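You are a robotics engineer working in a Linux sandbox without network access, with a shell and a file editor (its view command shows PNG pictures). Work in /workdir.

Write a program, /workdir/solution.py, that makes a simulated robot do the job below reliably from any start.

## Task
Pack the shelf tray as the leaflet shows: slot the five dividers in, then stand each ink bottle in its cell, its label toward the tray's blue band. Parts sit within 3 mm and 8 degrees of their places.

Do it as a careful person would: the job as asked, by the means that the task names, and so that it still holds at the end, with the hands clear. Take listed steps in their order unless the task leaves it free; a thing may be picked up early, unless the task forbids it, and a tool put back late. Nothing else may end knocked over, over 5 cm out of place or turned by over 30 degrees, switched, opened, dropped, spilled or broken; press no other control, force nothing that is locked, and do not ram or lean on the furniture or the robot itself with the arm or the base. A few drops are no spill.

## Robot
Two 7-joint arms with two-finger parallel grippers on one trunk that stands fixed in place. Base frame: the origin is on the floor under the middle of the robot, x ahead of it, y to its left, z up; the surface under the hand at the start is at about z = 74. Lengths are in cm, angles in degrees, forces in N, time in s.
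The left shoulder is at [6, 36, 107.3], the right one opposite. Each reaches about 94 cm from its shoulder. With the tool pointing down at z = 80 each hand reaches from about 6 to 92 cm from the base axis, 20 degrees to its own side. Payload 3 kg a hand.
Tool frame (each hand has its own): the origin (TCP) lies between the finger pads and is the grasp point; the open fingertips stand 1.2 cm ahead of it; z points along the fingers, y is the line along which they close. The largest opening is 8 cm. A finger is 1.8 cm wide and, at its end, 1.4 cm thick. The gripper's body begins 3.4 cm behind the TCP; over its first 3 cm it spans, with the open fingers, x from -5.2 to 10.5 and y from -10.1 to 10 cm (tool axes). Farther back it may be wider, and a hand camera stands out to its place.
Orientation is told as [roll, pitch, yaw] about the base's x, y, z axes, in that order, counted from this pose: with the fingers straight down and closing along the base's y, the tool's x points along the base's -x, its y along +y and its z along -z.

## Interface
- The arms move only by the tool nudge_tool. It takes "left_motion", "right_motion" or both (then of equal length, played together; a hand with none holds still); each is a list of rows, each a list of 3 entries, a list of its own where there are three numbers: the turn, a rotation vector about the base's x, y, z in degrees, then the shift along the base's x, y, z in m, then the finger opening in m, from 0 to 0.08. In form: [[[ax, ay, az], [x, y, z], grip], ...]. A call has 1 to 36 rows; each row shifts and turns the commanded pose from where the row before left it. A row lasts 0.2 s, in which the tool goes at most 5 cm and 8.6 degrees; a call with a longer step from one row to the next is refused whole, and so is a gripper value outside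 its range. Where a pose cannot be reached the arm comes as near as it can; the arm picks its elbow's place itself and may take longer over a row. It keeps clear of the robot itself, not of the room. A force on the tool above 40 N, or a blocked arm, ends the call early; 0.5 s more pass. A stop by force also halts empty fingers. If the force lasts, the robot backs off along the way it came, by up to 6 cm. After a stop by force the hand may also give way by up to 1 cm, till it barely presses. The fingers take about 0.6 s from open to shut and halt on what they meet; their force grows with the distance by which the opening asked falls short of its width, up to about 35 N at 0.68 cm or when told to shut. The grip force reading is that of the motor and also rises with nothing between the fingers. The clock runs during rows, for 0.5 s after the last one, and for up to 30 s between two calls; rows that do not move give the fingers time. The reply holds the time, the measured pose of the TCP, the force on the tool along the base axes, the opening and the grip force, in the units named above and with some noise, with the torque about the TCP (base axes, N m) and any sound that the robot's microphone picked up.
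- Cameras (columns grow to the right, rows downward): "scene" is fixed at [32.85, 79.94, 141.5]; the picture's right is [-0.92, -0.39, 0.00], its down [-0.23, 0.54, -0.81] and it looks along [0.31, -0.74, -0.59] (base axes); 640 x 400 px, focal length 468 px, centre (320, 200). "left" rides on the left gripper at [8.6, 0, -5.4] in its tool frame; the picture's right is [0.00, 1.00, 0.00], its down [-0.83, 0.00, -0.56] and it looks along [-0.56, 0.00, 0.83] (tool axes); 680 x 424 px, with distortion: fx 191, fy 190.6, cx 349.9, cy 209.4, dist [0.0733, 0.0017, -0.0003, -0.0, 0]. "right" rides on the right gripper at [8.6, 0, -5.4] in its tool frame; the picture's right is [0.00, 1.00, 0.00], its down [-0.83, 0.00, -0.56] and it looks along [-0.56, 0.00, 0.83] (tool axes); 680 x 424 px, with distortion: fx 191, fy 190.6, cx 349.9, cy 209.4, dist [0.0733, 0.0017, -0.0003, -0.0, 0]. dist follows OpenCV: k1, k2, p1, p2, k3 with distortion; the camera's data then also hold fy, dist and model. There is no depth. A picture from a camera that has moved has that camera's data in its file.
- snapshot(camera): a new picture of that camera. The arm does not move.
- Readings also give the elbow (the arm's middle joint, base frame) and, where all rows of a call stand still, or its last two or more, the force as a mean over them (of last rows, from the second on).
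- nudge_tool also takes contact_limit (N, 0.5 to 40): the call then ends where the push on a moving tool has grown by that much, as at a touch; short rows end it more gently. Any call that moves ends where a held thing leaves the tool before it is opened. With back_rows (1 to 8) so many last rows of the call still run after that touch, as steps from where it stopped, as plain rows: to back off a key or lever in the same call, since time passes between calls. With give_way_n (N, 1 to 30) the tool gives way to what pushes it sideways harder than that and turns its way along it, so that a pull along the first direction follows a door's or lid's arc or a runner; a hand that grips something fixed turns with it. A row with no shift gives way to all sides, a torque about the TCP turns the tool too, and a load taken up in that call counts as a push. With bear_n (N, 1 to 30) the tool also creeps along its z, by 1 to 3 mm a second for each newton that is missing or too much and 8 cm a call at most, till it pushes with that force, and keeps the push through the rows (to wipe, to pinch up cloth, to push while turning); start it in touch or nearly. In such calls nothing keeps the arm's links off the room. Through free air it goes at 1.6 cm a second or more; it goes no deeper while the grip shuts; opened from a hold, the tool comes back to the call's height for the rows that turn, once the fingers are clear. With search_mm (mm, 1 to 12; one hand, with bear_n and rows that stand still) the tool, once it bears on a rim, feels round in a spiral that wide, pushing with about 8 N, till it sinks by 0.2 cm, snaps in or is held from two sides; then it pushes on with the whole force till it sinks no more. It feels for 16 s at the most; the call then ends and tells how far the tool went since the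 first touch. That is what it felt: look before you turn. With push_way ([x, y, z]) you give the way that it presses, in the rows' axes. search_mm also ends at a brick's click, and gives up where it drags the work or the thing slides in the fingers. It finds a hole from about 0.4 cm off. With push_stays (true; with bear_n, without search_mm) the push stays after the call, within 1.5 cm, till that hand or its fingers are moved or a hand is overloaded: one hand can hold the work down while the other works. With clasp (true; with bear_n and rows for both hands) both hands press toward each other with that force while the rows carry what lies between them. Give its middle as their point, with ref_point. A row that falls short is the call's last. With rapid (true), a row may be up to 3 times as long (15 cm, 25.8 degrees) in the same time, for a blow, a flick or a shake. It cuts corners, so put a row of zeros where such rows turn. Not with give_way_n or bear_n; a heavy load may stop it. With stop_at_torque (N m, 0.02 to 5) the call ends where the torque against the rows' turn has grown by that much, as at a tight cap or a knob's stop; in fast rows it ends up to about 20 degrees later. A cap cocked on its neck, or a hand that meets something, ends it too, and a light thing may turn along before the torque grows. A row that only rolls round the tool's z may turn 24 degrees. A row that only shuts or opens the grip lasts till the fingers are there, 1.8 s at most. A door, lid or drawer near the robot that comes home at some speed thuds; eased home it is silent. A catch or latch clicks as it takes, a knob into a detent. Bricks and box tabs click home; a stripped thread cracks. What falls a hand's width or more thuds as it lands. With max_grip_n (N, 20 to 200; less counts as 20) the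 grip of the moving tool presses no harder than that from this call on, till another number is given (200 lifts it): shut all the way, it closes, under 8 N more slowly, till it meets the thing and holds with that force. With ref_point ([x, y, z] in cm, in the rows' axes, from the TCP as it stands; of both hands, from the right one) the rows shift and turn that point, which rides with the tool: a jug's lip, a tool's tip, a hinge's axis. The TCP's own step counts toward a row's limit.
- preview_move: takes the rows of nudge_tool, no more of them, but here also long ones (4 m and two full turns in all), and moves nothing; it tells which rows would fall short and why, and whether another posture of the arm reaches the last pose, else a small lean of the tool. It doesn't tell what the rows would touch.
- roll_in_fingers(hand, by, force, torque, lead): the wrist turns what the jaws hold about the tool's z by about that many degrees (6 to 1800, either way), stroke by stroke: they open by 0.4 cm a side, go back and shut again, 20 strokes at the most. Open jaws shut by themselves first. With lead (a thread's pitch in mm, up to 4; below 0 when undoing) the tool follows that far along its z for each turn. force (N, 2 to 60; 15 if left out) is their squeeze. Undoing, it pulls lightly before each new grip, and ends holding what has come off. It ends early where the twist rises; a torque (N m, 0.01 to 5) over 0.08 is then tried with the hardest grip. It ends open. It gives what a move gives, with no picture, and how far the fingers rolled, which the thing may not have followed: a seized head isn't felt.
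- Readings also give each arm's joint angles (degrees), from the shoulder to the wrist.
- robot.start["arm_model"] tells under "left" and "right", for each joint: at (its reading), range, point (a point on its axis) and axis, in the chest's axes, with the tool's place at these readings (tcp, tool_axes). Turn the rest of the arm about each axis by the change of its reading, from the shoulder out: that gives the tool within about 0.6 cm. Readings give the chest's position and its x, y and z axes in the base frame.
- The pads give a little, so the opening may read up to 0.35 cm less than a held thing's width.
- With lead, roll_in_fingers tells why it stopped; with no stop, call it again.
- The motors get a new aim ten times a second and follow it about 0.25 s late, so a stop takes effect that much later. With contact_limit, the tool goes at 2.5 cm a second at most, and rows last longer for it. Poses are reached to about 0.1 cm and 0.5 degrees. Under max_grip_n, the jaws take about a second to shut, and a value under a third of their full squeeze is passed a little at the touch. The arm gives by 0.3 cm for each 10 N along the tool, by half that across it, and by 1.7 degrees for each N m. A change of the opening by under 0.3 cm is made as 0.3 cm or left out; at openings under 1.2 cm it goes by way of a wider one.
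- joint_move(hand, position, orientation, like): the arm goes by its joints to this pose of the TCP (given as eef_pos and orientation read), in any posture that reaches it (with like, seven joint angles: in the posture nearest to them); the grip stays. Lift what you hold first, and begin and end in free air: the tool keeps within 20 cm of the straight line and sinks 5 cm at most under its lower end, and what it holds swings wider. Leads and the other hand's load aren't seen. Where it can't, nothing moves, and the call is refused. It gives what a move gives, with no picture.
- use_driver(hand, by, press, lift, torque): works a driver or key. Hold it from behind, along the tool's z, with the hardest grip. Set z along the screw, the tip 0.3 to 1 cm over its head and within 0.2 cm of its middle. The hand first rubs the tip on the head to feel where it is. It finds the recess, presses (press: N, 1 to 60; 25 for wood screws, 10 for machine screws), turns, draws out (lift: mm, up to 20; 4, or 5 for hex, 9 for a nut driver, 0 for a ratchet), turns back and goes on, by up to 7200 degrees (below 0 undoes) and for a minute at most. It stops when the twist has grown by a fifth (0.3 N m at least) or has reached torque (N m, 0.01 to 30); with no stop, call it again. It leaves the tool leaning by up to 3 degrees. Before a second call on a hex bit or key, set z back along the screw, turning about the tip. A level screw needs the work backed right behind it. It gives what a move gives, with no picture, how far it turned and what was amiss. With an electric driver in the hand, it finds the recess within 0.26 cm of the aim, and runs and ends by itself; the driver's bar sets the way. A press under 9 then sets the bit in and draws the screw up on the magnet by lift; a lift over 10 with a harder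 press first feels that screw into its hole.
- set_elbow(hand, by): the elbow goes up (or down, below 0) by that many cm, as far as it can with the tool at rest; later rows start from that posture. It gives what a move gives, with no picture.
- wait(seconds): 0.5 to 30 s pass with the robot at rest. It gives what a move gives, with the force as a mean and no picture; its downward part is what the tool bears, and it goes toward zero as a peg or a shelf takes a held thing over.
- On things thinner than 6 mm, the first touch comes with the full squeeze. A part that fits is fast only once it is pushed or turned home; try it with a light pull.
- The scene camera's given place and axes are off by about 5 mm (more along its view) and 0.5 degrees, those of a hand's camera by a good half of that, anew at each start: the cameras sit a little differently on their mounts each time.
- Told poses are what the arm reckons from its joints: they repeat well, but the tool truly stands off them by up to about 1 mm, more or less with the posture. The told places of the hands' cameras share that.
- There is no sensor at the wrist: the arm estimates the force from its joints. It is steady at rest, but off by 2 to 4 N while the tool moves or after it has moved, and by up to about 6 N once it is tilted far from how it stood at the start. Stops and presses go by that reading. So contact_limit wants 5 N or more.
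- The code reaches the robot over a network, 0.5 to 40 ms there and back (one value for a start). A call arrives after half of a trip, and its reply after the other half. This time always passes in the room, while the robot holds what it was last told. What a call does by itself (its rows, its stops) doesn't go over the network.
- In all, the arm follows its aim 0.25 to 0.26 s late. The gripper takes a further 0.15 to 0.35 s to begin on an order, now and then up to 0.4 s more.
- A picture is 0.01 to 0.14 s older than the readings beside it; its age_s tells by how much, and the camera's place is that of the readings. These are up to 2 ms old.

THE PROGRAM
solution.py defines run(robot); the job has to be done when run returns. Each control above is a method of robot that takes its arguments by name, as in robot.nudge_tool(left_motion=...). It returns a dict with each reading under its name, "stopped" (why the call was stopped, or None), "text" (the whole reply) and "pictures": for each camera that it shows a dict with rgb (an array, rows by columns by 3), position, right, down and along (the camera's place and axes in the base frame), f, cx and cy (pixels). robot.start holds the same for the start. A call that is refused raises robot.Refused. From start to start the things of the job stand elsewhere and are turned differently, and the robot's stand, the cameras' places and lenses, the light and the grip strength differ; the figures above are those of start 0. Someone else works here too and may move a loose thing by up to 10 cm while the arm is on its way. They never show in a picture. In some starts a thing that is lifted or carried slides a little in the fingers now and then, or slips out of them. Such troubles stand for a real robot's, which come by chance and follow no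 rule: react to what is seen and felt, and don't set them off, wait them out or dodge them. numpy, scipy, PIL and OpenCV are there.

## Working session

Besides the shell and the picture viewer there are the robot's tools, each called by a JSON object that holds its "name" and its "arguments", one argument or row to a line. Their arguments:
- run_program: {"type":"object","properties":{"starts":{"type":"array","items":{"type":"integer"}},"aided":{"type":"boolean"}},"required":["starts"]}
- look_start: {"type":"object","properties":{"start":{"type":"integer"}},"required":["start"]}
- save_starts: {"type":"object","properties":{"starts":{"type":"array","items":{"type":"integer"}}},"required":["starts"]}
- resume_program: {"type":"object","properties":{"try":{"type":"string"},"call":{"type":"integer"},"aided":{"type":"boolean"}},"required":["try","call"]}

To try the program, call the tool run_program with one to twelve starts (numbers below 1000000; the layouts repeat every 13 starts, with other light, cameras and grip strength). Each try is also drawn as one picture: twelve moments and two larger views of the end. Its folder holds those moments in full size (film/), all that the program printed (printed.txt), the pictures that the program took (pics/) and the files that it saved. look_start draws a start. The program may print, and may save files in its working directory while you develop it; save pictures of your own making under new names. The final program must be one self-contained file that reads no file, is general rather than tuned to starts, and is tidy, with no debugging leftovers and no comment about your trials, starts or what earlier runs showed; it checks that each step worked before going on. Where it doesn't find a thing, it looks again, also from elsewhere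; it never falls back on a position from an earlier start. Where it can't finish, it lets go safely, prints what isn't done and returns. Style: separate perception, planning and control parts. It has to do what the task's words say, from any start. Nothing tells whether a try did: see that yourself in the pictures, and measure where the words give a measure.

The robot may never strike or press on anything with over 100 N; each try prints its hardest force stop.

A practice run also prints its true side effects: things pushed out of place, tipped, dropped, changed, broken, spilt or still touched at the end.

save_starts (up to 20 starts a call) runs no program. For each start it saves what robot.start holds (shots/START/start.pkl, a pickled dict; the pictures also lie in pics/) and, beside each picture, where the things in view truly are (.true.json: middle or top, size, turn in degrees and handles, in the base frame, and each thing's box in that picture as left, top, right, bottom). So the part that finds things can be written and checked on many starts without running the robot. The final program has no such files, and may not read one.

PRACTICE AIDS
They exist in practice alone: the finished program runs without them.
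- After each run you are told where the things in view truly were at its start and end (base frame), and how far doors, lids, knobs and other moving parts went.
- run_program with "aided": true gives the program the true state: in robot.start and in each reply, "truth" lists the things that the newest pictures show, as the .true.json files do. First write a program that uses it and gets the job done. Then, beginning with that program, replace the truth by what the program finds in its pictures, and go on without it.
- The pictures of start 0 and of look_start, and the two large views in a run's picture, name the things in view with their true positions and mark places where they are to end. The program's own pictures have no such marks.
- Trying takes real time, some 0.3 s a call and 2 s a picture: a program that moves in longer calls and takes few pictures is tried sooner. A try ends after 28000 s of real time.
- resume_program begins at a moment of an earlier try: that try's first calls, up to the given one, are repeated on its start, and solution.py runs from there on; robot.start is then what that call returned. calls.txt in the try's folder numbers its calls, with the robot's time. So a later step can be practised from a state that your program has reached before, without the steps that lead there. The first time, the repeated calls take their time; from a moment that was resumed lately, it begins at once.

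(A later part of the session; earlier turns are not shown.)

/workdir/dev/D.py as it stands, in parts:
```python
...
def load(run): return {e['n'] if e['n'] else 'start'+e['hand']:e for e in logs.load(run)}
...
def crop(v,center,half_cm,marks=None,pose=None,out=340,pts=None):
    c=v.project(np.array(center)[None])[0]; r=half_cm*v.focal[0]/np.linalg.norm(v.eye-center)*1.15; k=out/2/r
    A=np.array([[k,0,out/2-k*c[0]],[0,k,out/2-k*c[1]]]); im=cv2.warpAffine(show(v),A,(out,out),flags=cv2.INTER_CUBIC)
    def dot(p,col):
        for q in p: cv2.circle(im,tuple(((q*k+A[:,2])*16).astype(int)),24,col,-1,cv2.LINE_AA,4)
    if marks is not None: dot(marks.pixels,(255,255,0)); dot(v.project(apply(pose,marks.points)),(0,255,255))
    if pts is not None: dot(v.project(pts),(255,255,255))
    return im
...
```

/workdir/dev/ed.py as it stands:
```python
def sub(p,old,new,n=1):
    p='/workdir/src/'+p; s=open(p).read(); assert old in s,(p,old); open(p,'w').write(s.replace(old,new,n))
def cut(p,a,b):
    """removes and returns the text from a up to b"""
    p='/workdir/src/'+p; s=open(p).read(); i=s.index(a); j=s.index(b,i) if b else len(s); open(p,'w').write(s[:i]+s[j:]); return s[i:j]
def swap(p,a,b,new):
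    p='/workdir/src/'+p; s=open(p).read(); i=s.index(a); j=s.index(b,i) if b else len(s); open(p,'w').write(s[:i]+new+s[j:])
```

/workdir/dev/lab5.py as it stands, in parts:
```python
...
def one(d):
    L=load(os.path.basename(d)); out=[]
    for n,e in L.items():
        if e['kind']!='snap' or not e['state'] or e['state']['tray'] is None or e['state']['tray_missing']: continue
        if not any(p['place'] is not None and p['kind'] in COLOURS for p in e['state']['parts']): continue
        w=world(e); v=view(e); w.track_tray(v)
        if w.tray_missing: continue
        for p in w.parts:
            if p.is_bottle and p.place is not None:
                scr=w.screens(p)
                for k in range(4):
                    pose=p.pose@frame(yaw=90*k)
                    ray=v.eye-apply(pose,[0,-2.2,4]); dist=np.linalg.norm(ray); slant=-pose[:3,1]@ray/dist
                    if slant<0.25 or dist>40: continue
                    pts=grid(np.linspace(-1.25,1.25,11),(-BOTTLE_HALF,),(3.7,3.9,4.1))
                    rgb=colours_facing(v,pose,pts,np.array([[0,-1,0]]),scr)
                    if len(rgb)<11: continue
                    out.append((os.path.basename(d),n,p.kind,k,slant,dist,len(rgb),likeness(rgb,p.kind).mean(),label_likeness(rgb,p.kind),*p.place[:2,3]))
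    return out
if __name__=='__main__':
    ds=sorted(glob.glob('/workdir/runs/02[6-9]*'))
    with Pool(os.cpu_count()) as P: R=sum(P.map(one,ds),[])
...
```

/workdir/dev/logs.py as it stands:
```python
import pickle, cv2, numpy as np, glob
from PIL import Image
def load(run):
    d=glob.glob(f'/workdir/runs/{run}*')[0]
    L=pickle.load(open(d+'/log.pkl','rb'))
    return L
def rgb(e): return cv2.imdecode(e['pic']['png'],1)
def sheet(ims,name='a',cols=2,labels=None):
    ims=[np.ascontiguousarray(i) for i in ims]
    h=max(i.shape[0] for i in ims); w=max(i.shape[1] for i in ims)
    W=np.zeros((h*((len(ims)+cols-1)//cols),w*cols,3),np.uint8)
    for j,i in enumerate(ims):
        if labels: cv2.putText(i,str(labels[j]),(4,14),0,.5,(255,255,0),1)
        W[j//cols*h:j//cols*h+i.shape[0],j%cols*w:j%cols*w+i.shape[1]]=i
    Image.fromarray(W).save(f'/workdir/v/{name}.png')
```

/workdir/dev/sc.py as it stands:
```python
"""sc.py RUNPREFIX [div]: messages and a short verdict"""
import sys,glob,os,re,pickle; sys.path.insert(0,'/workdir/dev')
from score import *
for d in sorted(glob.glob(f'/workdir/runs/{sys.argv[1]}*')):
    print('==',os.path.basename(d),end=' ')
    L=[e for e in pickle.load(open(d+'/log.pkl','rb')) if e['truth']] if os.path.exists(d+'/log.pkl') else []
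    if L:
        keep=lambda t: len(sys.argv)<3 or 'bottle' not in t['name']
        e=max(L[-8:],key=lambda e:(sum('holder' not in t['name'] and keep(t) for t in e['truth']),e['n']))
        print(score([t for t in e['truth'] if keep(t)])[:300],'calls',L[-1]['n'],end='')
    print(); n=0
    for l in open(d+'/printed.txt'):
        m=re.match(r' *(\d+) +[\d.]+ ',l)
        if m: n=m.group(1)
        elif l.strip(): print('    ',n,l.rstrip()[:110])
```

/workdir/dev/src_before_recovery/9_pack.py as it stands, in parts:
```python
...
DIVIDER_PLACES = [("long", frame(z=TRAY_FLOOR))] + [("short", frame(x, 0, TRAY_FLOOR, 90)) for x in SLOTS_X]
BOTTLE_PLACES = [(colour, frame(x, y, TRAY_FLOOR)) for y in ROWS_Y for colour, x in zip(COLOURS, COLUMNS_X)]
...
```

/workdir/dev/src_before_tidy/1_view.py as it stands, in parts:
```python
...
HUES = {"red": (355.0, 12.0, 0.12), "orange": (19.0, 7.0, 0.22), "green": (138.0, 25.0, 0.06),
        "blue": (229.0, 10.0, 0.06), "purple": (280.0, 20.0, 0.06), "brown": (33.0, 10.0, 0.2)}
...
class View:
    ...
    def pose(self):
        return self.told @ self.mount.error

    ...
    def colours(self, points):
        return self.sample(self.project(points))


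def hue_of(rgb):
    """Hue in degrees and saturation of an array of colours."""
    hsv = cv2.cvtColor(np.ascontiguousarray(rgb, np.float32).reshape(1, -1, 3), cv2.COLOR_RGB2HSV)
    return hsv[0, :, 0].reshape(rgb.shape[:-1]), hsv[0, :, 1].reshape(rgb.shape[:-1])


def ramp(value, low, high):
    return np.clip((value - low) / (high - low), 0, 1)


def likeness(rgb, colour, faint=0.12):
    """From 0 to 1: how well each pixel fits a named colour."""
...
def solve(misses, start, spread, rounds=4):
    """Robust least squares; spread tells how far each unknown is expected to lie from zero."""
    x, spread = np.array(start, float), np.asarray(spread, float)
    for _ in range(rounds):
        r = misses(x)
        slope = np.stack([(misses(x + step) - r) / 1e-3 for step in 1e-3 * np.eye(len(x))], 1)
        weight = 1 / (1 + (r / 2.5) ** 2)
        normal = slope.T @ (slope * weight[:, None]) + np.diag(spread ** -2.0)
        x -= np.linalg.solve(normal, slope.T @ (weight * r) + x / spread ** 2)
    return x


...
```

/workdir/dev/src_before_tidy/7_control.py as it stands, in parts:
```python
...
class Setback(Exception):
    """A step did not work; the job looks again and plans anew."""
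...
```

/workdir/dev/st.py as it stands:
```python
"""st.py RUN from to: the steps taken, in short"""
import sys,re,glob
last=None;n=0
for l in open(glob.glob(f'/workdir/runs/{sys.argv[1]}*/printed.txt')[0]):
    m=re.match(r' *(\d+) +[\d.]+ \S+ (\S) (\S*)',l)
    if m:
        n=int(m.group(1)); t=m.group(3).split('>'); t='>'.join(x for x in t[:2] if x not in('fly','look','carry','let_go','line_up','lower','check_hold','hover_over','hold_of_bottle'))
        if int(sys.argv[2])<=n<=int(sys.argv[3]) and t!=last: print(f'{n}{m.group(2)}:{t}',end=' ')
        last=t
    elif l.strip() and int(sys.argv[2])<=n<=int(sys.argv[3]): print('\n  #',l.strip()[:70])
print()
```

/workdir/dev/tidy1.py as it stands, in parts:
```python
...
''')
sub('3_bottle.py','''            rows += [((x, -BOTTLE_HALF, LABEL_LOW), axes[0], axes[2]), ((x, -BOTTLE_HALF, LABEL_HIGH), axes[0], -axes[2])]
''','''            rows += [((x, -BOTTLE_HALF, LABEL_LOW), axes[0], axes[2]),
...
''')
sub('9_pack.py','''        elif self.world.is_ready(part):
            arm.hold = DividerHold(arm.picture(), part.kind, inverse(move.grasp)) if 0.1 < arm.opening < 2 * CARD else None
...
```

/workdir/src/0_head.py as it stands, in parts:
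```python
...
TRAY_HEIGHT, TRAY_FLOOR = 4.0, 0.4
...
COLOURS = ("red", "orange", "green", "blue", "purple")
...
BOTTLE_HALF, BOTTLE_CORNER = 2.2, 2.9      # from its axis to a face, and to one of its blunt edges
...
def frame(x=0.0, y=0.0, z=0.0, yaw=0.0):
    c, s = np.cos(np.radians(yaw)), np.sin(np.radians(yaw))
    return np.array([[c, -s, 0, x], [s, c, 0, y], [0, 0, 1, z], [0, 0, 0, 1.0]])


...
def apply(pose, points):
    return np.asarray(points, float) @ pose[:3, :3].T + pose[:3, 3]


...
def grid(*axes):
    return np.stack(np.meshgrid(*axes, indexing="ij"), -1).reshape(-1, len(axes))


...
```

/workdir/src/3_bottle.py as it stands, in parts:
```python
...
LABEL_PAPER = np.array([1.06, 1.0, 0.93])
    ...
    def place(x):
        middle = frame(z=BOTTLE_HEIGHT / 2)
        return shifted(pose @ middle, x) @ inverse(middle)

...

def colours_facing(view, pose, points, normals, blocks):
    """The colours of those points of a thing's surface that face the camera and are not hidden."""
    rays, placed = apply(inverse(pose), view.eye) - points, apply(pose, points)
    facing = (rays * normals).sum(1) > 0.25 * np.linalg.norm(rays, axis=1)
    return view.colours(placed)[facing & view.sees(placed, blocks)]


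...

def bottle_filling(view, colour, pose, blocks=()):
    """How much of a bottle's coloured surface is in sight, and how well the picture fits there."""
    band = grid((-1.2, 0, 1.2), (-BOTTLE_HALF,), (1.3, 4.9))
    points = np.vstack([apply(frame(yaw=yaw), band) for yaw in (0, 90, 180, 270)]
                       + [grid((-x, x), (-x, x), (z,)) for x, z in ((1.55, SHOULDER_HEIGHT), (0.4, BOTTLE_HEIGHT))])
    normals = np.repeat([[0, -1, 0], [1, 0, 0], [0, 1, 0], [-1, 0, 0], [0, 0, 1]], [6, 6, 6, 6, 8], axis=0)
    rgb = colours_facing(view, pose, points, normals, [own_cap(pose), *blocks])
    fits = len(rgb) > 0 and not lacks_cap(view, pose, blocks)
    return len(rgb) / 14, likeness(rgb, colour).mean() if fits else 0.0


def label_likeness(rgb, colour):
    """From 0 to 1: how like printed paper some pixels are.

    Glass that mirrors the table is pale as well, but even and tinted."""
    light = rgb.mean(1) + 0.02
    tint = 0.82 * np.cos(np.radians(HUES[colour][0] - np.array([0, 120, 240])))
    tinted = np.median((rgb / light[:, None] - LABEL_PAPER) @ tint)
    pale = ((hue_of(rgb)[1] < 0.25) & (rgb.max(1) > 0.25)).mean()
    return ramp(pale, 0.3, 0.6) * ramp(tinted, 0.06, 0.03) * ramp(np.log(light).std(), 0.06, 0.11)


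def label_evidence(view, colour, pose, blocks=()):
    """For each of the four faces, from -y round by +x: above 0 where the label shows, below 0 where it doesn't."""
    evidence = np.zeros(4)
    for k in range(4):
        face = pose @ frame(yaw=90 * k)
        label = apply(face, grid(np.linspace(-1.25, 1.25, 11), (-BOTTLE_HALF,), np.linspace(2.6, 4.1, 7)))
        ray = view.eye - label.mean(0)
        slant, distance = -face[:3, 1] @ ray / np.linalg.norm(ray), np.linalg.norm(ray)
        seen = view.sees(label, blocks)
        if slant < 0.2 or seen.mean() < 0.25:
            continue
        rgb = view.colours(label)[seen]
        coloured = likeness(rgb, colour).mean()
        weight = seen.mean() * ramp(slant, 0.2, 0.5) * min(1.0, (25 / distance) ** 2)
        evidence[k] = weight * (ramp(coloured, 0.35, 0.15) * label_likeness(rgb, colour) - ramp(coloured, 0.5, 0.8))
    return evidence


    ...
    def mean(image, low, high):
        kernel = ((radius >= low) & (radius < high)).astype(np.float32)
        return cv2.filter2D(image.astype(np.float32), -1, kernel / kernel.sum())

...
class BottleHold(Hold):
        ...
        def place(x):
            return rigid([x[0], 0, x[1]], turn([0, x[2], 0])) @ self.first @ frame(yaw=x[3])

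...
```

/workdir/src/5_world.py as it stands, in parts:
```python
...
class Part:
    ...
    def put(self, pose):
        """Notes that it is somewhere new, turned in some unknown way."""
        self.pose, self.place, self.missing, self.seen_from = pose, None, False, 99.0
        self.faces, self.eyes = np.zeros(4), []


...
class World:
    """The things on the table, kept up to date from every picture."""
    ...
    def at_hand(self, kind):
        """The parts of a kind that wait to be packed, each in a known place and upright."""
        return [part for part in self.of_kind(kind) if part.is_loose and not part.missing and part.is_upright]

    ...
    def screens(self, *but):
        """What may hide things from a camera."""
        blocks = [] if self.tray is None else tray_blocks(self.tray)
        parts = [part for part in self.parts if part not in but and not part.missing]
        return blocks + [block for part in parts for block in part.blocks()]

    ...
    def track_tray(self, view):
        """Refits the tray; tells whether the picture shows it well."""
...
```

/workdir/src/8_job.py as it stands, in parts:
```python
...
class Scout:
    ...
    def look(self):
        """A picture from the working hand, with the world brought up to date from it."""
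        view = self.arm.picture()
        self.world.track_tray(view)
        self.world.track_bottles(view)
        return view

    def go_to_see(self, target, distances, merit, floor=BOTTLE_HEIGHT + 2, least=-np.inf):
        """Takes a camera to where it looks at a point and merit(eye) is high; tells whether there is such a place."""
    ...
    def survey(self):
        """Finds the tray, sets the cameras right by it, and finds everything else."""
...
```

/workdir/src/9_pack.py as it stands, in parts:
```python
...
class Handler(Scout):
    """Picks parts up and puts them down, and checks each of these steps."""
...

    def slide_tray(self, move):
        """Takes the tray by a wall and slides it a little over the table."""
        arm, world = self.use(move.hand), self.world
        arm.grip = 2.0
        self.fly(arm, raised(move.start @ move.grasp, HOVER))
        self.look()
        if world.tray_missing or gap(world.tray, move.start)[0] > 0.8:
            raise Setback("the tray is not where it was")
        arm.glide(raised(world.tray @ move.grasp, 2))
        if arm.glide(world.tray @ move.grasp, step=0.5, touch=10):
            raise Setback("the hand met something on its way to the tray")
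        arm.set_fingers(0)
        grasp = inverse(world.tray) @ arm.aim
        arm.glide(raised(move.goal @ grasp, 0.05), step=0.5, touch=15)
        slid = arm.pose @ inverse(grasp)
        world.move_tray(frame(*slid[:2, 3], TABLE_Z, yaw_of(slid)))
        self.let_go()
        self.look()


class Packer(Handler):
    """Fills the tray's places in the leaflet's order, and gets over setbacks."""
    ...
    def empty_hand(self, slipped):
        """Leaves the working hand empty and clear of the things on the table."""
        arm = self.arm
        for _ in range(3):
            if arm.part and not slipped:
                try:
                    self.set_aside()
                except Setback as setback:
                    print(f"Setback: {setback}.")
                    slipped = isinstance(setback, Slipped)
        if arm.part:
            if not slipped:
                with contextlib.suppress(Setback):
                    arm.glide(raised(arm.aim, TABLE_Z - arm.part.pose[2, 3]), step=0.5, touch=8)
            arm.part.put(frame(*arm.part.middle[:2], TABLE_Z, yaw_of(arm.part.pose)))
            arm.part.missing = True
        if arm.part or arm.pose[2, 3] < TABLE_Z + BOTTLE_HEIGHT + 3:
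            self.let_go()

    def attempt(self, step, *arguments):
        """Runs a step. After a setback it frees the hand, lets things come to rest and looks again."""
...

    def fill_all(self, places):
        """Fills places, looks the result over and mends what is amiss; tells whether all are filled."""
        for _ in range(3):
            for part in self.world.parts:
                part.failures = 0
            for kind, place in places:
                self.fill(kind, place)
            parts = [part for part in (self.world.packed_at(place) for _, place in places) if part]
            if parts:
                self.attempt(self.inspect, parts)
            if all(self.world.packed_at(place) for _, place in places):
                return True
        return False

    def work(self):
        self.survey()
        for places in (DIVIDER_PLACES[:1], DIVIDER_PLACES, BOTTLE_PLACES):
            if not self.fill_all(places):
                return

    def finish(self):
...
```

```bash
cd /workdir/dev && python - <<'EOF'
import pickle,numpy as np
R=pickle.load(open('lab5.pkl','rb'))
R=[r for r in R if not (r[0].endswith('131') and r[2]=='purple')]
A=np.array([r[3:] for r in R],float); K=np.array([r[2] for r in R])
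k,sl,di,n,co,ll=A[:,:6].T
for lo,hi in ((0.25,0.35),(0.35,0.5),(0.5,0.65),(0.65,1)):
  for dl,dh in ((0,18),(18,28),(28,40)):
    m=(sl>=lo)&(sl<hi)&(di>=dl)&(di<dh)&(n>=15)
    a=co[m&(k==0)];b=co[m&(k>0)]
    f=lambda x,q:np.round(np.percentile(x,q),2) if len(x) else None
    print(lo,hi,dl,dh,'label',len(a),f(a,[50,95,99,100]),'plain',len(b),f(b,[0,1,5,20,50]))
for c in set(K):
    m=(K==c)&(sl>0.35)&(n>=15)&(di<30); print(c,np.round(np.percentile(co[m&(k==0)],[50,95,100]),2),np.round(np.percentile(co[m&(k>0)],[1,5,20,50]),2))
print([r[:8] for r in R if r[3]==0 and r[7]>0.5 and r[6]>=15][:20])
print([r[1:9] for r in pickle.load(open('lab5.pkl','rb')) if r[0].endswith('131') and r[2]=='purple'])
EOF
```

```text
0.25 0.35 0 18 label 61 [0.   0.32 0.7  0.77] plain 35 [0.   0.   0.   0.   0.88]
0.25 0.35 18 28 label 262 [0.   0.29 0.46 0.65] plain 150 [0.   0.   0.   0.   0.22]
0.25 0.35 28 40 label 17 [0.   0.49 0.72 0.78] plain 15 [0.   0.   0.   0.   0.01]
0.35 0.5 0 18 label 158 [0.   0.21 0.3  0.42] plain 100 [0.   0.   0.21 0.41 0.89]
0.35 0.5 18 28 label 239 [0.   0.16 0.33 0.41] plain 105 [0.   0.   0.   0.34 0.82]
0.35 0.5 28 40 label 47 [0.   0.08 0.32 0.48] plain 32 [0.   0.   0.01 0.34 0.71]
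0.5 0.65 0 18 label 20 [0.   0.01 0.02 0.02] plain 13 [0.9  0.9  0.91 0.94 0.98]
0.5 0.65 18 28 label 306 [0.   0.02 0.1  0.14] plain 39 [0.41 0.45 0.59 0.79 0.97]
0.5 0.65 28 40 label 34 [0.   0.08 0.12 0.12] plain 33 [0.   0.   0.01 0.86 0.99]
0.65 1 0 18 label 26 [0.   0.   0.   0.01] plain 15 [0.01 0.04 0.14 0.74 0.99]
0.65 1 18 28 label 74 [0.   0.   0.01 0.03] plain 167 [0.   0.   0.65 0.89 1.  ]
0.65 1 28 40 label 60 [0.   0.   0.04 0.07] plain 209 [0.53 0.59 0.7  0.92 1.  ]
blue [0.   0.   0.09] [0.02 0.12 0.53 0.95]
purple [0.   0.   0.07] [0.   0.41 0.74 0.97]
orange [0.01 0.29 0.42] [0.7 1.  1.  1. ]
red [0.   0.17 0.29] [0.41 0.57 0.8  0.97]
green [0.   0.   0.01] [0.   0.   0.22 0.79]
[('026_start137', 122, 'red', 0, np.float64(0.348064829285027), np.float64(18.237903726080983), 33, np.float32(0.54622996)), ('028_start162', 295, 'orange', 0, np.float64(0.27644451546841636), np.float64(17.29544231007825), 33, np.float32(0.65034163)), ('028_start168', 156, 'orange', 0, np.float64(0.2641334084773789), np.float64(34.487600227601376), 33, np.float32(0.7755811)), ('029_start174', 212, 'orange', 0, np.float64(0.3093181809704193), np.float64(9.74133366677367), 22, np.float32(0.7697992)), ('029_start174', 221, 'orange', 0, np.float64(0.3243958967356907), np.float64(23.410125685692716), 33, np.float32(0.6476664))]
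[(203, 'purple', 1, np.float64(0.5402069668555703), np.float64(13.824130159353166), 33, np.float32(0.0), np.float64(1.0)), (208, 'purple', 1, np.float64(0.3917554117666651), np.float64(18.941602876793826), 33, np.float32(0.0), np.float64(1.0)), (211, 'purple', 1, np.float64(0.3258932098654565), np.float64(18.69374368228855), 33, np.float32(0.0), np.float64(1.0)), (217, 'purple', 0, np.float64(0.4226203055249614), np.float64(26.814497212215116), 33, np.float32(0.9767445), np.float64(0.0)), (222, 'purple', 0, np.float64(0.40641786336069935), np.float64(28.336282181718463), 33, np.float32(0.8671401), np.float64(0.0)), (224, 'purple', 1, np.float64(0.4395110387579086), np.float64(30.16852824995163), 33, np.float32(0.0), np.float64(1.0)), (224, 'purple', 2, np.float64(0.6507110547799708), np.float64(29.72177961562054), 33, np.float32(1.0), np.float64(0.0)), (230, 'purple', 0, np.float64(0.4807973445082426), np.float64(23.42946814836681), 33, np.float32(1.0), np.float64(0.0)), (235, 'purple', 0, np.float64(0.4501966174744552), np.float64(25.09670651344934), 33, np.float32(1.0), np.float64(0.0)), (253, 'purple', 2, np.float64(0.6784618886849528), np.float64(27.783722605103545), 33, np.float32(1.0), np.float64(0.0)), (286, 'purple', 1, np.float64(0.4078505057345976), np.float64(16.649015368775373), 33, np.float32(0.0), np.float64(1.0)), (288, 'purple', 1, np.float64(0.37714804266195695), np.float64(17.94315215018154), 33, np.float32(0.0), np.float64(1.0)), (293, 'purple', 1, np.float64(0.35771700626429137), np.float64(18.97573244715367), 33, np.float32(0.0), np.float64(1.0)), (293, 'purple', 1, np.float64(0.36843849840833476), np.float64(18.42354214337563), 33, np.float32(0.957877), np.float64(0.0))]
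```

```bash
cd /workdir && cat > dev/e_lab.py <<'EOF'
import sys; sys.path.insert(0,'/workdir/dev')
from ed import *
sub('3_bottle.py','def colours_facing(view, pose, points, normals, blocks):','def colours_facing(view, pose, points, normals, blocks, slant=0.25):')
sub('3_bottle.py','> 0.25 * np.linalg.norm(rays, axis=1)\n    return view.colours(placed)','> slant * np.linalg.norm(rays, axis=1)\n    return view.colours(placed)')
sub('3_bottle.py','''def bottle_filling(''','''def lacks_label(view, colour, pose, blocks=()):
    """Whether a picture plainly shows glass where the top of a packed bottle's label would show above the rim."""
    points = grid(np.linspace(-1.25, 1.25, 11), (-BOTTLE_HALF,), (3.7, 3.9, 4.1))
    rgb = colours_facing(view, pose, points, np.array([0, -1, 0]), blocks, slant=0.45)
    return len(rgb) >= 15 and likeness(rgb, colour).mean() > 0.55


def bottle_filling(''')
sub('9_pack.py','''    def slide_tray(self, move):''','''    def inspect_labels(self):
        """Looks at the packed bottles from the band's side; one that shows no label there is to be packed anew."""
        world = self.world
        bottles = [part for part in world.parts if part.is_bottle and part.place is not None]
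        middle = apply(world.tray, [0, 0, TRAY_HEIGHT])

        def merit(eye):
            return -world.tray[:3, 1] @ (eye - middle) / np.linalg.norm(eye - middle)

        if not bottles or not self.go_to_see(middle, (20, 24), merit, least=0.45):
            return
        view = self.look()
        if world.tray_missing:
            raise Setback("the tray is not where it was")
        for part in bottles:
            if lacks_label(view, part.kind, part.pose, world.screens(part)):
                part.put(part.pose)
                print(f"The {part.name} does not show its label toward the band.")

    def slide_tray(self, move):''')
sub('9_pack.py','''    def fill_all(self, places):''','''    def fill_all(self, places, rounds=3):''')
sub('9_pack.py','''        for _ in range(3):
            for part in self.world.parts:
                part.failures = 0''','''        for _ in range(rounds):
            for part in self.world.parts:
                part.failures = 0''')
sub('9_pack.py','''                self.attempt(self.inspect, parts)
''','''                self.attempt(self.inspect, parts)
                self.attempt(self.inspect_labels)
''')
sub('9_pack.py','''        self.survey()
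        for places in (DIVIDER_PLACES[:1], DIVIDER_PLACES, BOTTLE_PLACES):
            if not self.fill_all(places):
                return
''','''        """The long divider, the short ones, the back row while its labels can still be seen, then the front row."""
        self.survey()
        if self.fill_all(DIVIDER_PLACES[:1]) and self.fill_all(DIVIDER_PLACES):
            self.fill_all(BOTTLE_PLACES[:len(COLOURS)], rounds=1)
            self.fill_all(BOTTLE_PLACES)
''')
EOF
python dev/e_lab.py
cat > dev/h_label.py <<'EOF'

# dev: misread two labels on purpose (one in each row)
_choose, _weigh, _pack = Packer.choose, World.weigh_label, Handler.pack
WRONG = {('green', 2.5): 90, ('orange', -2.5): 180}
FROZEN = []
def _c(self, kind, place):
    key = (kind, float(place[1, 3]))
    if key in WRONG:
        by = WRONG.pop(key)
        for p in self.world.at_hand(kind):
            p.pose = p.pose @ frame(yaw=by); FROZEN.append((p, by))
    return _choose(self, kind, place)
def _w(self, part, view):
    if not any(part is p for p, _ in FROZEN): _weigh(self, part, view)
def _p(self, place):
    part = self.arm.part
    _pack(self, place)
    for p, by in FROZEN:
        if p is not part: p.pose = p.pose @ frame(yaw=-by)
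    FROZEN.clear()
Packer.choose, World.weigh_label, Handler.pack = _c, _w, _p
EOF
./mk.sh dev/tail.py dev/h_label.py; python dev/lint.py; awk 'length>120' src/*.py
```

```text
2906 solution.py
undefined {}
unused []
attr? {'CENTRE', 'STEP', 'X', 'Y'}
```

{"name": "run_program", "arguments": {
  "starts": [3,5,12],
  "aided": true
}}

```text
start 3: the program ran to its end; ended at 691 s after 380 calls; force stops 0; side effects: none; picture: runs/030_start3/film.png
truly, at the start (base frame, cm): shelf tray middle [75.8, 4.7, 76.0], turned -89.0 degrees; long divider middle [77.7, 37.3, 76.6], turned -117.0 degrees; short divider middle [72.6, 48.3, 76.6], turned -27.0 degrees; short divider middle [70.1, 43.4, 76.6], turned -27.0 degrees; short divider middle [67.6, 38.5, 76.6], turned -27.0 degrees; short divider middle [65.1, 33.6, 76.6], turned -27.0 degrees; red ink bottle middle [68.9, -36.8, 77.9], turned -27.0 degrees; red ink bottle middle [51.3, -7.6, 77.9], turned 131.0 degrees; orange ink bottle middle [87.4, 8.9, 77.9], turned -84.0 degrees; orange ink bottle middle [62.6, -13.8, 77.9], turned 27.0 degrees; green ink bottle middle [89.2, -15.0, 77.9], turned 61.0 degrees; green ink bottle middle [69.6, -28.8, 77.9], turned 56.0 degrees; blue ink bottle middle [55.7, -23.1, 77.9], turned 173.0 degrees; blue ink bottle middle [84.5, -37.8, 77.9], turned 62.0 degrees; purple ink bottle middle [60.3, 3.6, 77.9], turned 65.0 degrees; purple ink bottle middle [81.6, -25.4, 77.9], turned 65.0 degrees
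truly, at the end (base frame, cm): shelf tray middle [75.5, 4.9, 76.0], turned -90.0 degrees; long divider middle [75.5, 4.9, 76.2], turned -90.0 degrees; short divider middle [75.5, 12.5, 76.2], turned 0.0 degrees; short divider middle [75.5, 7.4, 76.2], turned 0.0 degrees; short divider middle [75.5, 2.4, 76.2], turned 0.0 degrees; short divider middle [75.5, -2.6, 76.2], turned 0.0 degrees; red ink bottle middle [73.0, 15.0, 78.3], turned -91.0 degrees; red ink bottle middle [77.9, 15.0, 78.3], turned -89.0 degrees; orange ink bottle middle [72.9, 10.1, 78.3], turned -90.0 degrees; orange ink bottle middle [78.0, 10.0, 78.3], turned -90.0 degrees; green ink bottle middle [73.1, 5.0, 78.3], turned -89.0 degrees; green ink bottle middle [78.0, 5.1, 78.3], turned -91.0 degrees; blue ink bottle middle [78.1, -0.2, 78.3], turned -90.0 degrees; blue ink bottle middle [73.1, 0.0, 78.3], turned -91.0 degrees; purple ink bottle middle [77.9, -5.0, 78.3], turned -89.0 degrees; purple ink bottle middle [73.1, -5.1, 78.3], turned -89.0 degrees

start 5: the program ran to its end; ended at 742 s after 379 calls; force stops 0; side effects: none; picture: runs/030_start5/film.png
truly, at the start (base frame, cm): shelf tray middle [75.0, -0.2, 76.0], turned -176.0 degrees; long divider middle [84.2, 31.1, 76.6], turned -100.0 degrees; short divider middle [76.2, 40.2, 76.6], turned -10.0 degrees; short divider middle [75.2, 34.8, 76.6], turned -10.0 degrees; short divider middle [74.2, 29.4, 76.6], turned -10.0 degrees; short divider middle [73.3, 24.0, 76.6], turned -10.0 degrees; red ink bottle middle [80.2, -35.3, 77.9], turned -89.0 degrees; red ink bottle middle [91.5, -28.5, 77.9], turned 138.0 degrees; orange ink bottle middle [75.7, -14.6, 77.9], turned -39.0 degrees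; orange ink bottle middle [60.5, -11.8, 77.9], turned -90.0 degrees; green ink bottle middle [52.7, -16.6, 77.9], turned 95.0 degrees; green ink bottle middle [45.1, -23.8, 77.9], turned 61.0 degrees; blue ink bottle middle [54.6, -0.7, 77.9], turned -143.0 degrees; blue ink bottle middle [84.3, -45.2, 77.9], turned 139.0 degrees; purple ink bottle middle [81.2, -24.9, 77.9], turned -126.0 degrees; purple ink bottle middle [51.0, -38.5, 77.9], turned -1.0 degrees
truly, at the end (base frame, cm): shelf tray middle [75.1, -0.3, 76.0], turned -175.0 degrees; long divider middle [75.1, -0.3, 76.2], turned 5.0 degrees; short divider middle [77.6, -0.1, 76.2], turned -85.0 degrees; short divider middle [72.6, -0.5, 76.2], turned -85.0 degrees; short divider middle [67.6, -0.9, 76.2], turned -85.0 degrees; short divider middle [82.6, 0.3, 76.2], turned -86.0 degrees; red ink bottle middle [85.2, -1.9, 78.3], turned -173.0 degrees; red ink bottle middle [84.9, 3.0, 78.3], turned -177.0 degrees; orange ink bottle middle [80.3, -2.3, 78.3], turned -174.0 degrees; orange ink bottle middle [79.9, 2.6, 78.3], turned -174.0 degrees; green ink bottle middle [74.9, 2.2, 78.3], turned -175.0 degrees; green ink bottle middle [75.4, -2.7, 78.3], turned -177.0 degrees; blue ink bottle middle [70.4, -3.2, 78.3], turned -175.0 degrees; blue ink bottle middle [70.0, 1.7, 78.3], turned -175.0 degrees; purple ink bottle middle [65.4, -3.6, 78.3], turned -175.0 degrees; purple ink bottle middle [65.0, 1.4, 78.3], turned -175.0 degrees

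start 12: the program ran to its end; ended at 611 s after 314 calls; force stops 0; side effects: none; picture: runs/030_start12/film.png
truly, at the start (base frame, cm): shelf tray middle [48.0, 3.3, 76.0], turned 122.0 degrees; long divider middle [63.1, 32.1, 76.6], turned -100.0 degrees; short divider middle [55.1, 41.1, 76.6], turned -10.0 degrees; short divider middle [54.1, 35.7, 76.6], turned -10.0 degrees; short divider middle [53.1, 30.3, 76.6], turned -10.0 degrees; short divider middle [52.1, 24.9, 76.6], turned -10.0 degrees; red ink bottle middle [75.5, -20.0, 77.9], turned 59.0 degrees; red ink bottle middle [53.3, -18.7, 77.9], turned -180.0 degrees; orange ink bottle middle [72.6, -7.8, 77.9], turned 108.0 degrees; orange ink bottle middle [84.3, -29.0, 77.9], turned 98.0 degrees; green ink bottle middle [72.9, 0.1, 77.9], turned 77.0 degrees; green ink bottle middle [61.6, -31.7, 77.9], turned -91.0 degrees; blue ink bottle middle [68.9, 8.1, 77.9], turned -76.0 degrees; blue ink bottle middle [64.0, -20.1, 77.9], turned 173.0 degrees; purple ink bottle middle [91.3, -19.3, 77.9], turned -165.0 degrees; purple ink bottle middle [66.2, -39.4, 77.9], turned 104.0 degrees
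truly, at the end (base frame, cm): shelf tray middle [47.9, 3.3, 76.0], turned 122.0 degrees; long divider middle [47.8, 3.3, 76.2], turned -58.0 degrees; short divider middle [51.8, -3.1, 76.2], turned -148.0 degrees; short divider middle [49.2, 1.1, 76.2], turned -148.0 degrees; short divider middle [46.5, 5.4, 76.2], turned -148.0 degrees; short divider middle [43.9, 9.7, 76.2], turned -148.0 degrees; red ink bottle middle [55.3, -4.0, 78.3], turned 122.0 degrees; red ink bottle middle [51.0, -6.6, 78.3], turned 121.0 degrees; orange ink bottle middle [48.4, -2.3, 78.3], turned 122.0 degrees; orange ink bottle middle [52.6, 0.4, 78.3], turned 121.0 degrees; green ink bottle middle [50.2, 4.5, 78.3], turned 121.0 degrees; green ink bottle middle [45.8, 2.0, 78.3], turned 32.0 degrees; blue ink bottle middle [47.4, 8.8, 78.3], turned 122.0 degrees; blue ink bottle middle [43.2, 6.2, 78.3], turned 122.0 degrees; purple ink bottle middle [44.8, 13.0, 78.3], turned 121.0 degrees; purple ink bottle middle [40.5, 10.6, 78.3], turned 121.0 degrees
```

```bash
cd /workdir && python dev/sc.py 030; grep -h inspect_labels runs/030_*/printed.txt | cut -c1-170; python dev/st.py 030_start12 120 320
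```

```text
== 030_start12 15/15 worst 0.22 cm 90 deg BAD [('green ink bottle', [0.01, 2.47], 78.3, 90.0, 0)] calls 314
     141 Setback: the green bottle is not where it was.
     275 The orange bottle does not show its label toward the band.
     314 The tray is packed.
     314 cpu 87
== 030_start3 15/15 worst 0.22 cm 1 deg ok calls 380
     177 The green bottle does not show its label toward the band.
     260 Setback: the fingers did not get the green bottle.
     337 The orange bottle does not show its label toward the band.
     380 The tray is packed.
     380 cpu 95
== 030_start5 15/15 worst 0.12 cm 2 deg ok calls 379
     192 The green bottle does not show its label toward the band.
     318 The orange bottle does not show its label toward the band.
     324 Setback: the fingers did not get the orange bottle.
     379 The tray is packed.
     379 cpu 107
 196  373.3 nudge r inspect_labels>fly n14 p[53.72, 5.35, 87.58] o[0.2, -19.9, -160.3] F[-0.1, 2.4, -0.8] g3.63 j[24, 40, 19] 
 197  373.3 snap r inspect_labels>look
 273  528.7 nudge r inspect_labels>fly n33 p[53.65, 5.48, 87.59] o[-0.1, -20.2, -160.2] F[0.2, 1.5, 0.0] g3.63 j[16, 43, 29] 
 274  529.7 set_e r inspect_labels>fly n0 p[53.64, 5.49, 87.6] o[-0.2, -20.2, -160.2] F[0.4, 2.1, -1.7] g3.63 j[24, 40, 18] 
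 275  529.7 snap r inspect_labels>look
 309  599.1 nudge r inspect_labels>fly n29 p[53.85, 5.37, 87.53] o[-0.2, -20.1, -160.0] F[0.0, 2.1, -0.4] g3.63 j[10, 46, 37] 
 310  600.3 set_e r inspect_labels>fly n0 p[53.89, 5.43, 87.5] o[-0.2, -20.1, -160.0] F[1.3, 1.6, 0.5] g3.63 j[26, 40, 17] 
 311  600.3 snap r inspect_labels>look
 176  321.2 nudge r inspect_labels>fly n9 p[69.18, 4.88, 87.53] o[-0.1, -20.3, 0.0] F[-0.3, -0.9, 0.1] g3.62 j[50, 44, -19] 
 177  321.2 snap r inspect_labels>look
 336  602.8 nudge r inspect_labels>fly n8 p[69.25, 4.92, 87.59] o[0.2, -20.1, 0.0] F[0.2, 0.0, 0.2] g3.62 j[45, 43, -13] 
 337  602.8 snap r inspect_labels>look
 376  683.5 nudge l inspect_labels>fly n24 p[69.08, 5.05, 87.57] o[0.0, -20.3, 0.0] F[1.9, 0.5, -0.8] g3.62 j[57, 40, -31] 
 377  684.8 set_e l inspect_labels>fly n0 p[69.07, 5.14, 87.56] o[0.1, -20.3, -0.1] F[0.6, -0.7, -0.2] g3.62 j[38, 35, -12] 
 378  684.8 snap l inspect_labels>look
 190  372.2 nudge r inspect_labels>fly n29 p[71.9, 5.23, 87.59] o[-0.1, -19.8, -59.9] F[-0.8, -0.1, 0.2] g3.6 j[52, 63, -30] 
 191  373.3 set_e r inspect_labels>fly n0 p[71.99, 5.26, 87.65] o[0.0, -19.8, -59.8] F[0.4, 0.8, 0.6] g3.6 j[48, 61, -22] 
 192  373.3 snap r inspect_labels>look
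 316  604.4 nudge r inspect_labels>fly n20 p[72.04, 5.24, 87.61] o[0.2, -20.0, -60.2] F[0.3, 0.8, 0.7] g3.6 j[57, 66, -40] 
 317  605.6 set_e r inspect_labels>fly n0 p[72.04, 5.25, 87.61] o[0.2, -20.1, -60.1] F[0.3, -0.3, 0.4] g3.6 j[49, 61, -23] 
 318  605.6 snap r inspect_labels>look
 376  734.6 nudge r inspect_labels>fly n25 p[71.9, 5.2, 87.56] o[-0.1, -19.9, -59.8] F[1.1, -1.3, 0.0] g4.19 j[48, 61, -21] 
 377  734.6 snap r inspect_labels>look
122l:read_label>use 123r:read_label 127r:take 133r:pack 140r:read_label 
  # Setback: the green bottle is not where it was.
143r: 144r:locate>search_round 152r:read_label 155r:take 161r:pack 168r:take 174r:pack 181r:take 187r:pack 194r:inspect 196r:inspect_labels 198r:take 205r:pack 212r:take 218r:pack 226r:take 232r:pack 239r:take 246l:pack 253l:take 261r:pack 268r:inspect 273r:inspect_labels 
  # The orange bottle does not show its label toward the band.
276r:pick_up_bottle>move_away 289r:read_label 292r:take 298r:pack 305r:inspect 309r:inspect_labels 312r:finish 
  # The tray is packed.

  # cpu 87
```

```bash
cd /workdir/dev && cat > lab6.py <<'EOF'
from D import *
ims=[]
for run,n in (('030_start12',197),('030_start3',177),('030_start5',192),('030_start12',275)):
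    L=load(run); e=L[n]; w=world(e); v=view(e); w.track_tray(v); P=[]
    for p in w.parts:
        if p.is_bottle and p.place is not None:
            pts=grid(np.linspace(-1.25,1.25,11),(-BOTTLE_HALF,),(3.7,3.9,4.1))
            rgb=colours_facing(v,p.pose,pts,np.array([0,-1,0]),w.screens(p),0.45)
            ray=v.eye-apply(p.pose,[0,-2.2,4]); sl=-p.pose[:3,1]@ray/np.linalg.norm(ray)
            if len(rgb): print(run,n,p.kind,len(rgb),round(sl,2),likeness(rgb,p.kind).mean().round(2),round(float(label_likeness(rgb,p.kind)),2),np.median(rgb,0)); P.append(apply(p.pose,pts[[0,2,30,32]]))
    ims.append(crop(v,w.tray[:3,3]+[0,0,4],13,out=680,pts=np.vstack(P))[140:540])
cv2.imwrite('/workdir/v/a.png',np.vstack([np.hstack(ims[:2]),np.hstack(ims[2:])])[...,::-1])
EOF
python lab6.py
```

```text
030_start12 197 orange 33 0.81 0.0 0.0 [0.43 0.39 0.35]
030_start12 197 red 33 0.77 0.0 0.19 [0.29 0.26 0.23]
030_start12 197 blue 33 0.75 0.0 1.0 [0.42 0.37 0.32]
030_start12 197 green 33 0.8 0.21 0.0 [0.22 0.32 0.2 ]
030_start12 197 purple 33 0.67 0.0 1.0 [0.57 0.51 0.44]
030_start3 177 red 33 0.74 0.0 0.73 [0.8  0.72 0.63]
030_start3 177 purple 33 0.73 0.0 1.0 [0.91 0.83 0.76]
030_start3 177 orange 33 0.8 0.0 0.09 [0.59 0.54 0.47]
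030_start3 177 blue 33 0.8 0.0 1.0 [0.72 0.67 0.6 ]
030_start3 177 green 33 0.83 0.91 0.0 [0.27 0.5  0.29]
030_start5 192 orange 33 0.67 0.0 0.0 [0.66 0.6  0.53]
030_start5 192 green 33 0.74 1.0 0.0 [0.16 0.35 0.18]
030_start5 192 blue 33 0.78 0.0 1.0 [0.63 0.58 0.53]
030_start5 192 red 33 0.59 0.0 0.32 [0.7  0.64 0.57]
030_start5 192 purple 33 0.78 0.0 1.0 [0.67 0.62 0.57]
030_start12 275 orange 33 0.7 1.0 0.0 [0.63 0.32 0.17]
030_start12 275 blue 33 0.62 0.0 1.0 [0.58 0.54 0.5 ]
030_start12 275 green 33 0.68 0.0 1.0 [0.61 0.68 0.56]
030_start12 275 red 33 0.64 0.0 1.0 [0.55 0.53 0.49]
030_start12 275 purple 33 0.53 0.0 1.0 [0.69 0.62 0.57]
```

View /workdir/v/a.png

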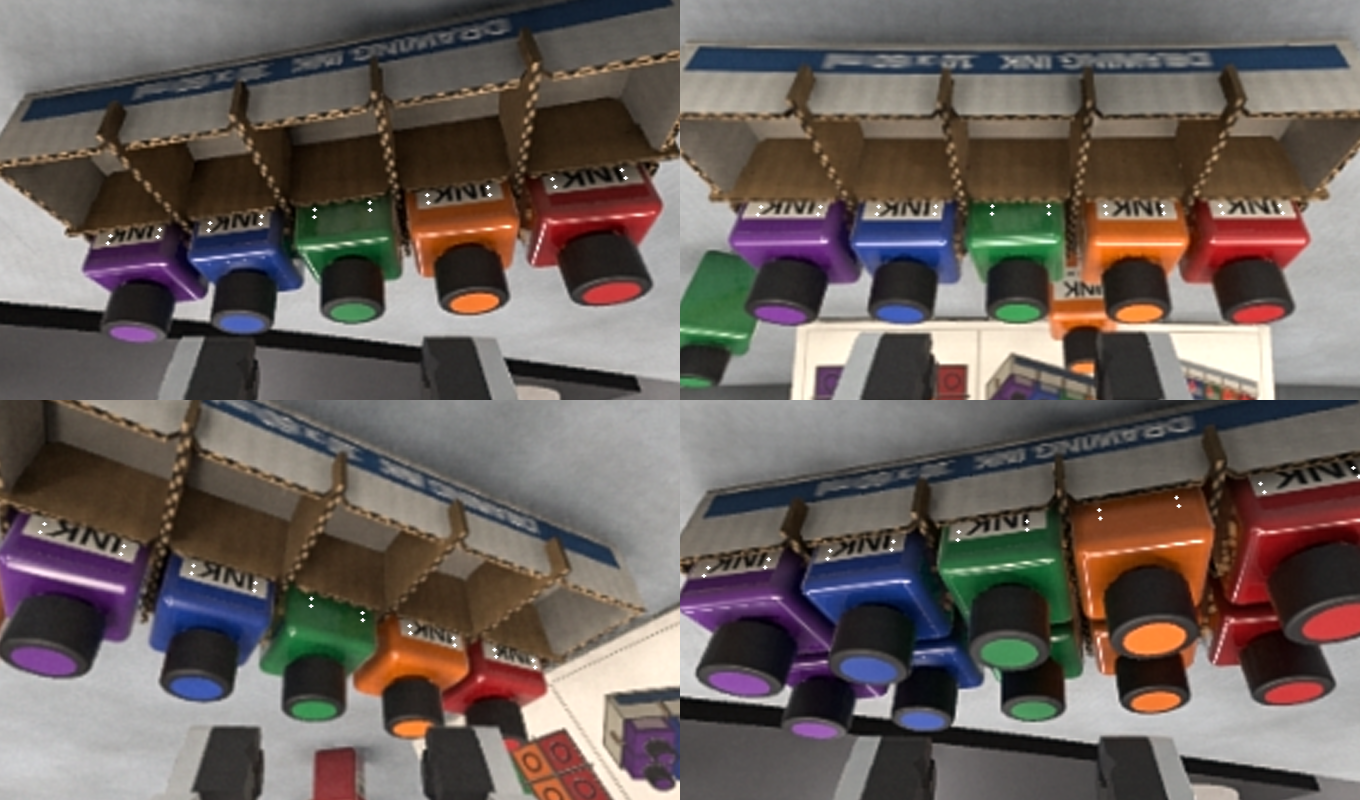

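```bash
cd /workdir/dev && sed -e 's/if slant<0.25 or dist>40/if slant<0.45 or dist>32/' -e 's/label_likeness(rgb,p.kind),\*p.place\[:2,3\]))/label_likeness(rgb,p.kind),*p.place[:2,3],rgb))/' -e 's/02\[6-9\]\*/0[23][06-9]*/' -e 's/lab5.pkl/lab7.pkl/' lab5.py > lab7.py && ls -d ../runs/0[23][06-9]* | wc -l && OMP_NUM_THREADS=1 python lab7.py && cat > lab8.py <<'EOF'
from D import *
R=pickle.load(open('lab7.pkl','rb'))
R=[r for r in R if not (r[0].endswith('131') and r[2]=='purple') and not (r[0].startswith('030') and r[2] in('green','orange')) and r[6]>=15]
k=np.array([r[3] for r in R]); K=np.array([r[2] for r in R]); di=np.array([r[5] for r in R]); sl=np.array([r[4] for r in R])
def sat(rgb): return np.median(hue_of(rgb)[1])
def std(rgb): return np.log(rgb.mean(1)+0.02).std()
def tinted(rgb,colour):
    light = rgb.mean(1) + 0.02
    tint = 0.82 * np.cos(np.radians(HUES[colour][0] - np.array([0, 120, 240])))
    return np.median((rgb / light[:, None] - LABEL_PAPER) @ tint)
S=np.array([(sat(r[-1]),std(r[-1]),tinted(r[-1],r[2]),r[7]) for r in R])
for c in COLOURS:
    for nm,m in (('label',(k==0)&(K==c)),('plain',(k>0)&(K==c))):
        q=[0,1,5,50,95,99,100]
        print(c,nm,m.sum(),'sat',np.percentile(S[m,0],q),'std',np.percentile(S[m,1],q),'tint',np.percentile(S[m,2],q))
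for t in (0.15,0.2,0.25):
    for s in (0.1,0.15,0.2,9):
        f=(S[:,2]>t)&(S[:,1]<s)|(S[:,3]>0.55); print(t,s,'false',f[k==0].sum(),'caught',f[k>0].mean().round(3))
EOF
python lab8.py
```

```text
55
1312
red label 86 sat [0.12 0.13 0.15 0.2  0.26 0.28 0.3 ] std [0.16 0.17 0.19 0.36 0.7  0.81 0.81] tint [-0.01 -0.    0.01  0.05  0.1   0.14  0.14]
red plain 127 sat [0.12 0.41 0.47 0.63 0.85 0.88 0.9 ] std [0.03 0.09 0.12 0.23 0.4  0.44 0.64] tint [0.03 0.25 0.41 0.7  1.27 1.4  1.43]
orange label 119 sat [0.1  0.14 0.14 0.21 0.32 0.52 0.75] std [0.09 0.18 0.21 0.4  0.69 0.73 0.78] tint [-0.03  0.01  0.01  0.07  0.16  0.42  0.78]
orange plain 67 sat [0.2  0.44 0.63 0.76 0.91 0.93 0.93] std [0.04 0.06 0.09 0.16 0.4  0.57 0.61] tint [0.06 0.34 0.59 0.81 1.09 1.13 1.14]
green label 154 sat [0.11 0.12 0.13 0.19 0.26 0.29 0.32] std [0.11 0.19 0.24 0.41 0.65 0.74 0.76] tint [-0.04 -0.04 -0.03 -0.01  0.01  0.01  0.06]
green plain 81 sat [0.08 0.08 0.34 0.44 0.62 0.71 0.74] std [0.08 0.08 0.1  0.2  0.32 0.36 0.38] tint [0.   0.01 0.26 0.41 0.71 0.85 0.9 ]
blue label 236 sat [0.1  0.11 0.13 0.17 0.25 0.27 0.33] std [0.16 0.18 0.22 0.38 0.69 0.76 0.8 ] tint [-0.16 -0.11 -0.1  -0.04 -0.01  0.02  0.02]
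blue plain 55 sat [0.28 0.3  0.37 0.51 0.57 0.65 0.66] std [0.08 0.09 0.11 0.2  0.32 0.38 0.4 ] tint [-0.1   0.14  0.42  0.61  0.7   0.82  0.84]
purple label 189 sat [0.11 0.12 0.13 0.18 0.25 0.28 0.28] std [0.13 0.18 0.21 0.37 0.66 0.78 0.88] tint [-0.04 -0.04 -0.04 -0.01  0.    0.02  0.04]
purple plain 105 sat [0.1  0.17 0.32 0.42 0.52 0.57 0.57] std [0.07 0.07 0.11 0.19 0.35 0.43 0.45] tint [-0.12  0.01  0.28  0.39  0.48  0.54  0.54]
0.15 0.1 false 2 caught 0.92
0.15 0.15 false 2 caught 0.936
0.15 0.2 false 2 caught 0.952
0.15 9 false 10 caught 0.979
0.2 0.1 false 2 caught 0.92
0.2 0.15 false 2 caught 0.936
0.2 0.2 false 2 caught 0.952
0.2 9 false 3 caught 0.979
0.25 0.1 false 2 caught 0.92
0.25 0.15 false 2 caught 0.933
0.25 0.2 false 2 caught 0.949
0.25 9 false 2 caught 0.977
```

```bash
cd /workdir && cat > dev/e_lab2.py <<'EOF'
import sys; sys.path.insert(0,'/workdir/dev')
from ed import *
cut('3_bottle.py','def lacks_label(','def bottle_filling(')
swap('3_bottle.py','def label_likeness(','def label_evidence(','''def tint_of(rgb, colour):
    """How far some pixels lie from a label's paper toward a bottle's colour."""
    toward = 0.82 * np.cos(np.radians(HUES[colour][0] - np.array([0, 120, 240])))
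    return np.median((rgb / (rgb.mean(1, keepdims=True) + 0.02) - LABEL_PAPER) @ toward)


def label_likeness(rgb, colour):
    """From 0 to 1: how like printed paper some pixels are.

    Glass that mirrors the table is pale as well, but even and tinted."""
    pale = ((hue_of(rgb)[1] < 0.25) & (rgb.max(1) > 0.25)).mean()
    contrast = np.log(rgb.mean(1) + 0.02).std()
    return ramp(pale, 0.3, 0.6) * ramp(tint_of(rgb, colour), 0.06, 0.03) * ramp(contrast, 0.06, 0.11)


def lacks_label(view, colour, pose, blocks=()):
    """Whether a picture plainly shows glass where the top of a packed bottle's label would rise above the rim."""
    points = grid(np.linspace(-1.25, 1.25, 11), (-BOTTLE_HALF,), (3.7, 3.9, 4.1))
    rgb = colours_facing(view, pose, points, np.array([0, -1, 0]), blocks, slant=0.45)
    return len(rgb) >= 15 and tint_of(rgb, colour) > 0.22


''')
EOF
python dev/e_lab2.py; cd dev; cat >> lab8.py <<'EOF'
for r,s in zip(R,S):
    if r[3]==0 and s[2]>0.15: print(r[:8],s)
for run,n in (('030_start12',197),('030_start3',177),('030_start5',192),('030_start12',275)):
    L=load(run); e=L[n]; w=world(e); v=view(e); w.track_tray(v)
    print([(p.kind,p.place[1,3]) for p in w.parts if p.is_bottle and p.place is not None and lacks_label(v,p.kind,p.pose,w.screens(p))])
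EOF
python lab8.py | tail -15
```

```text
0.25 9 false 2 caught 0.977
('020_start10', 175, 'orange', 0, np.float64(0.733350928190884), np.float64(30.830450777022314), 33, np.float32(0.005676419)) [0.32 0.36 0.16 0.01]
('020_start10', 244, 'orange', 0, np.float64(0.6154128518489196), np.float64(18.879634699772165), 33, np.float32(0.10884485)) [0.31 0.41 0.15 0.11]
('020_start10', 249, 'orange', 0, np.float64(0.5566477516511382), np.float64(20.764535479160198), 33, np.float32(0.24325955)) [0.36 0.33 0.2  0.24]
('020_start10', 260, 'orange', 0, np.float64(0.4636321447119095), np.float64(26.671642936784654), 33, np.float32(0.81235164)) [0.55 0.34 0.47 0.81]
('020_start10', 263, 'orange', 0, np.float64(0.601586911711057), np.float64(25.80688649199664), 33, np.float32(1.0)) [0.75 0.2  0.78 1.  ]
('020_start11', 265, 'orange', 0, np.float64(0.5770627810259112), np.float64(31.72877526122745), 33, np.float32(0.2756615)) [0.33 0.24 0.17 0.28]
('020_start12', 190, 'orange', 0, np.float64(0.6441193183370508), np.float64(31.837768820345953), 33, np.float32(0.15025613)) [0.32 0.26 0.17 0.15]
('020_start12', 203, 'orange', 0, np.float64(0.643935886164214), np.float64(31.98713555896747), 33, np.float32(0.14152068)) [0.32 0.28 0.16 0.14]
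('020_start12', 218, 'orange', 0, np.float64(0.5591025139138117), np.float64(21.400489199172554), 33, np.float32(0.13419332)) [0.31 0.33 0.17 0.13]
('029_start173', 222, 'orange', 0, np.float64(0.4591545289575018), np.float64(30.99451562863961), 33, np.float32(0.0024069068)) [0.33 0.31 0.16 0.  ]
[('green', np.float64(2.500000000000007))]
[('green', np.float64(2.499999999999986))]
[('green', np.float64(2.5000000000000018))]
[('orange', np.float64(-2.5))]
```

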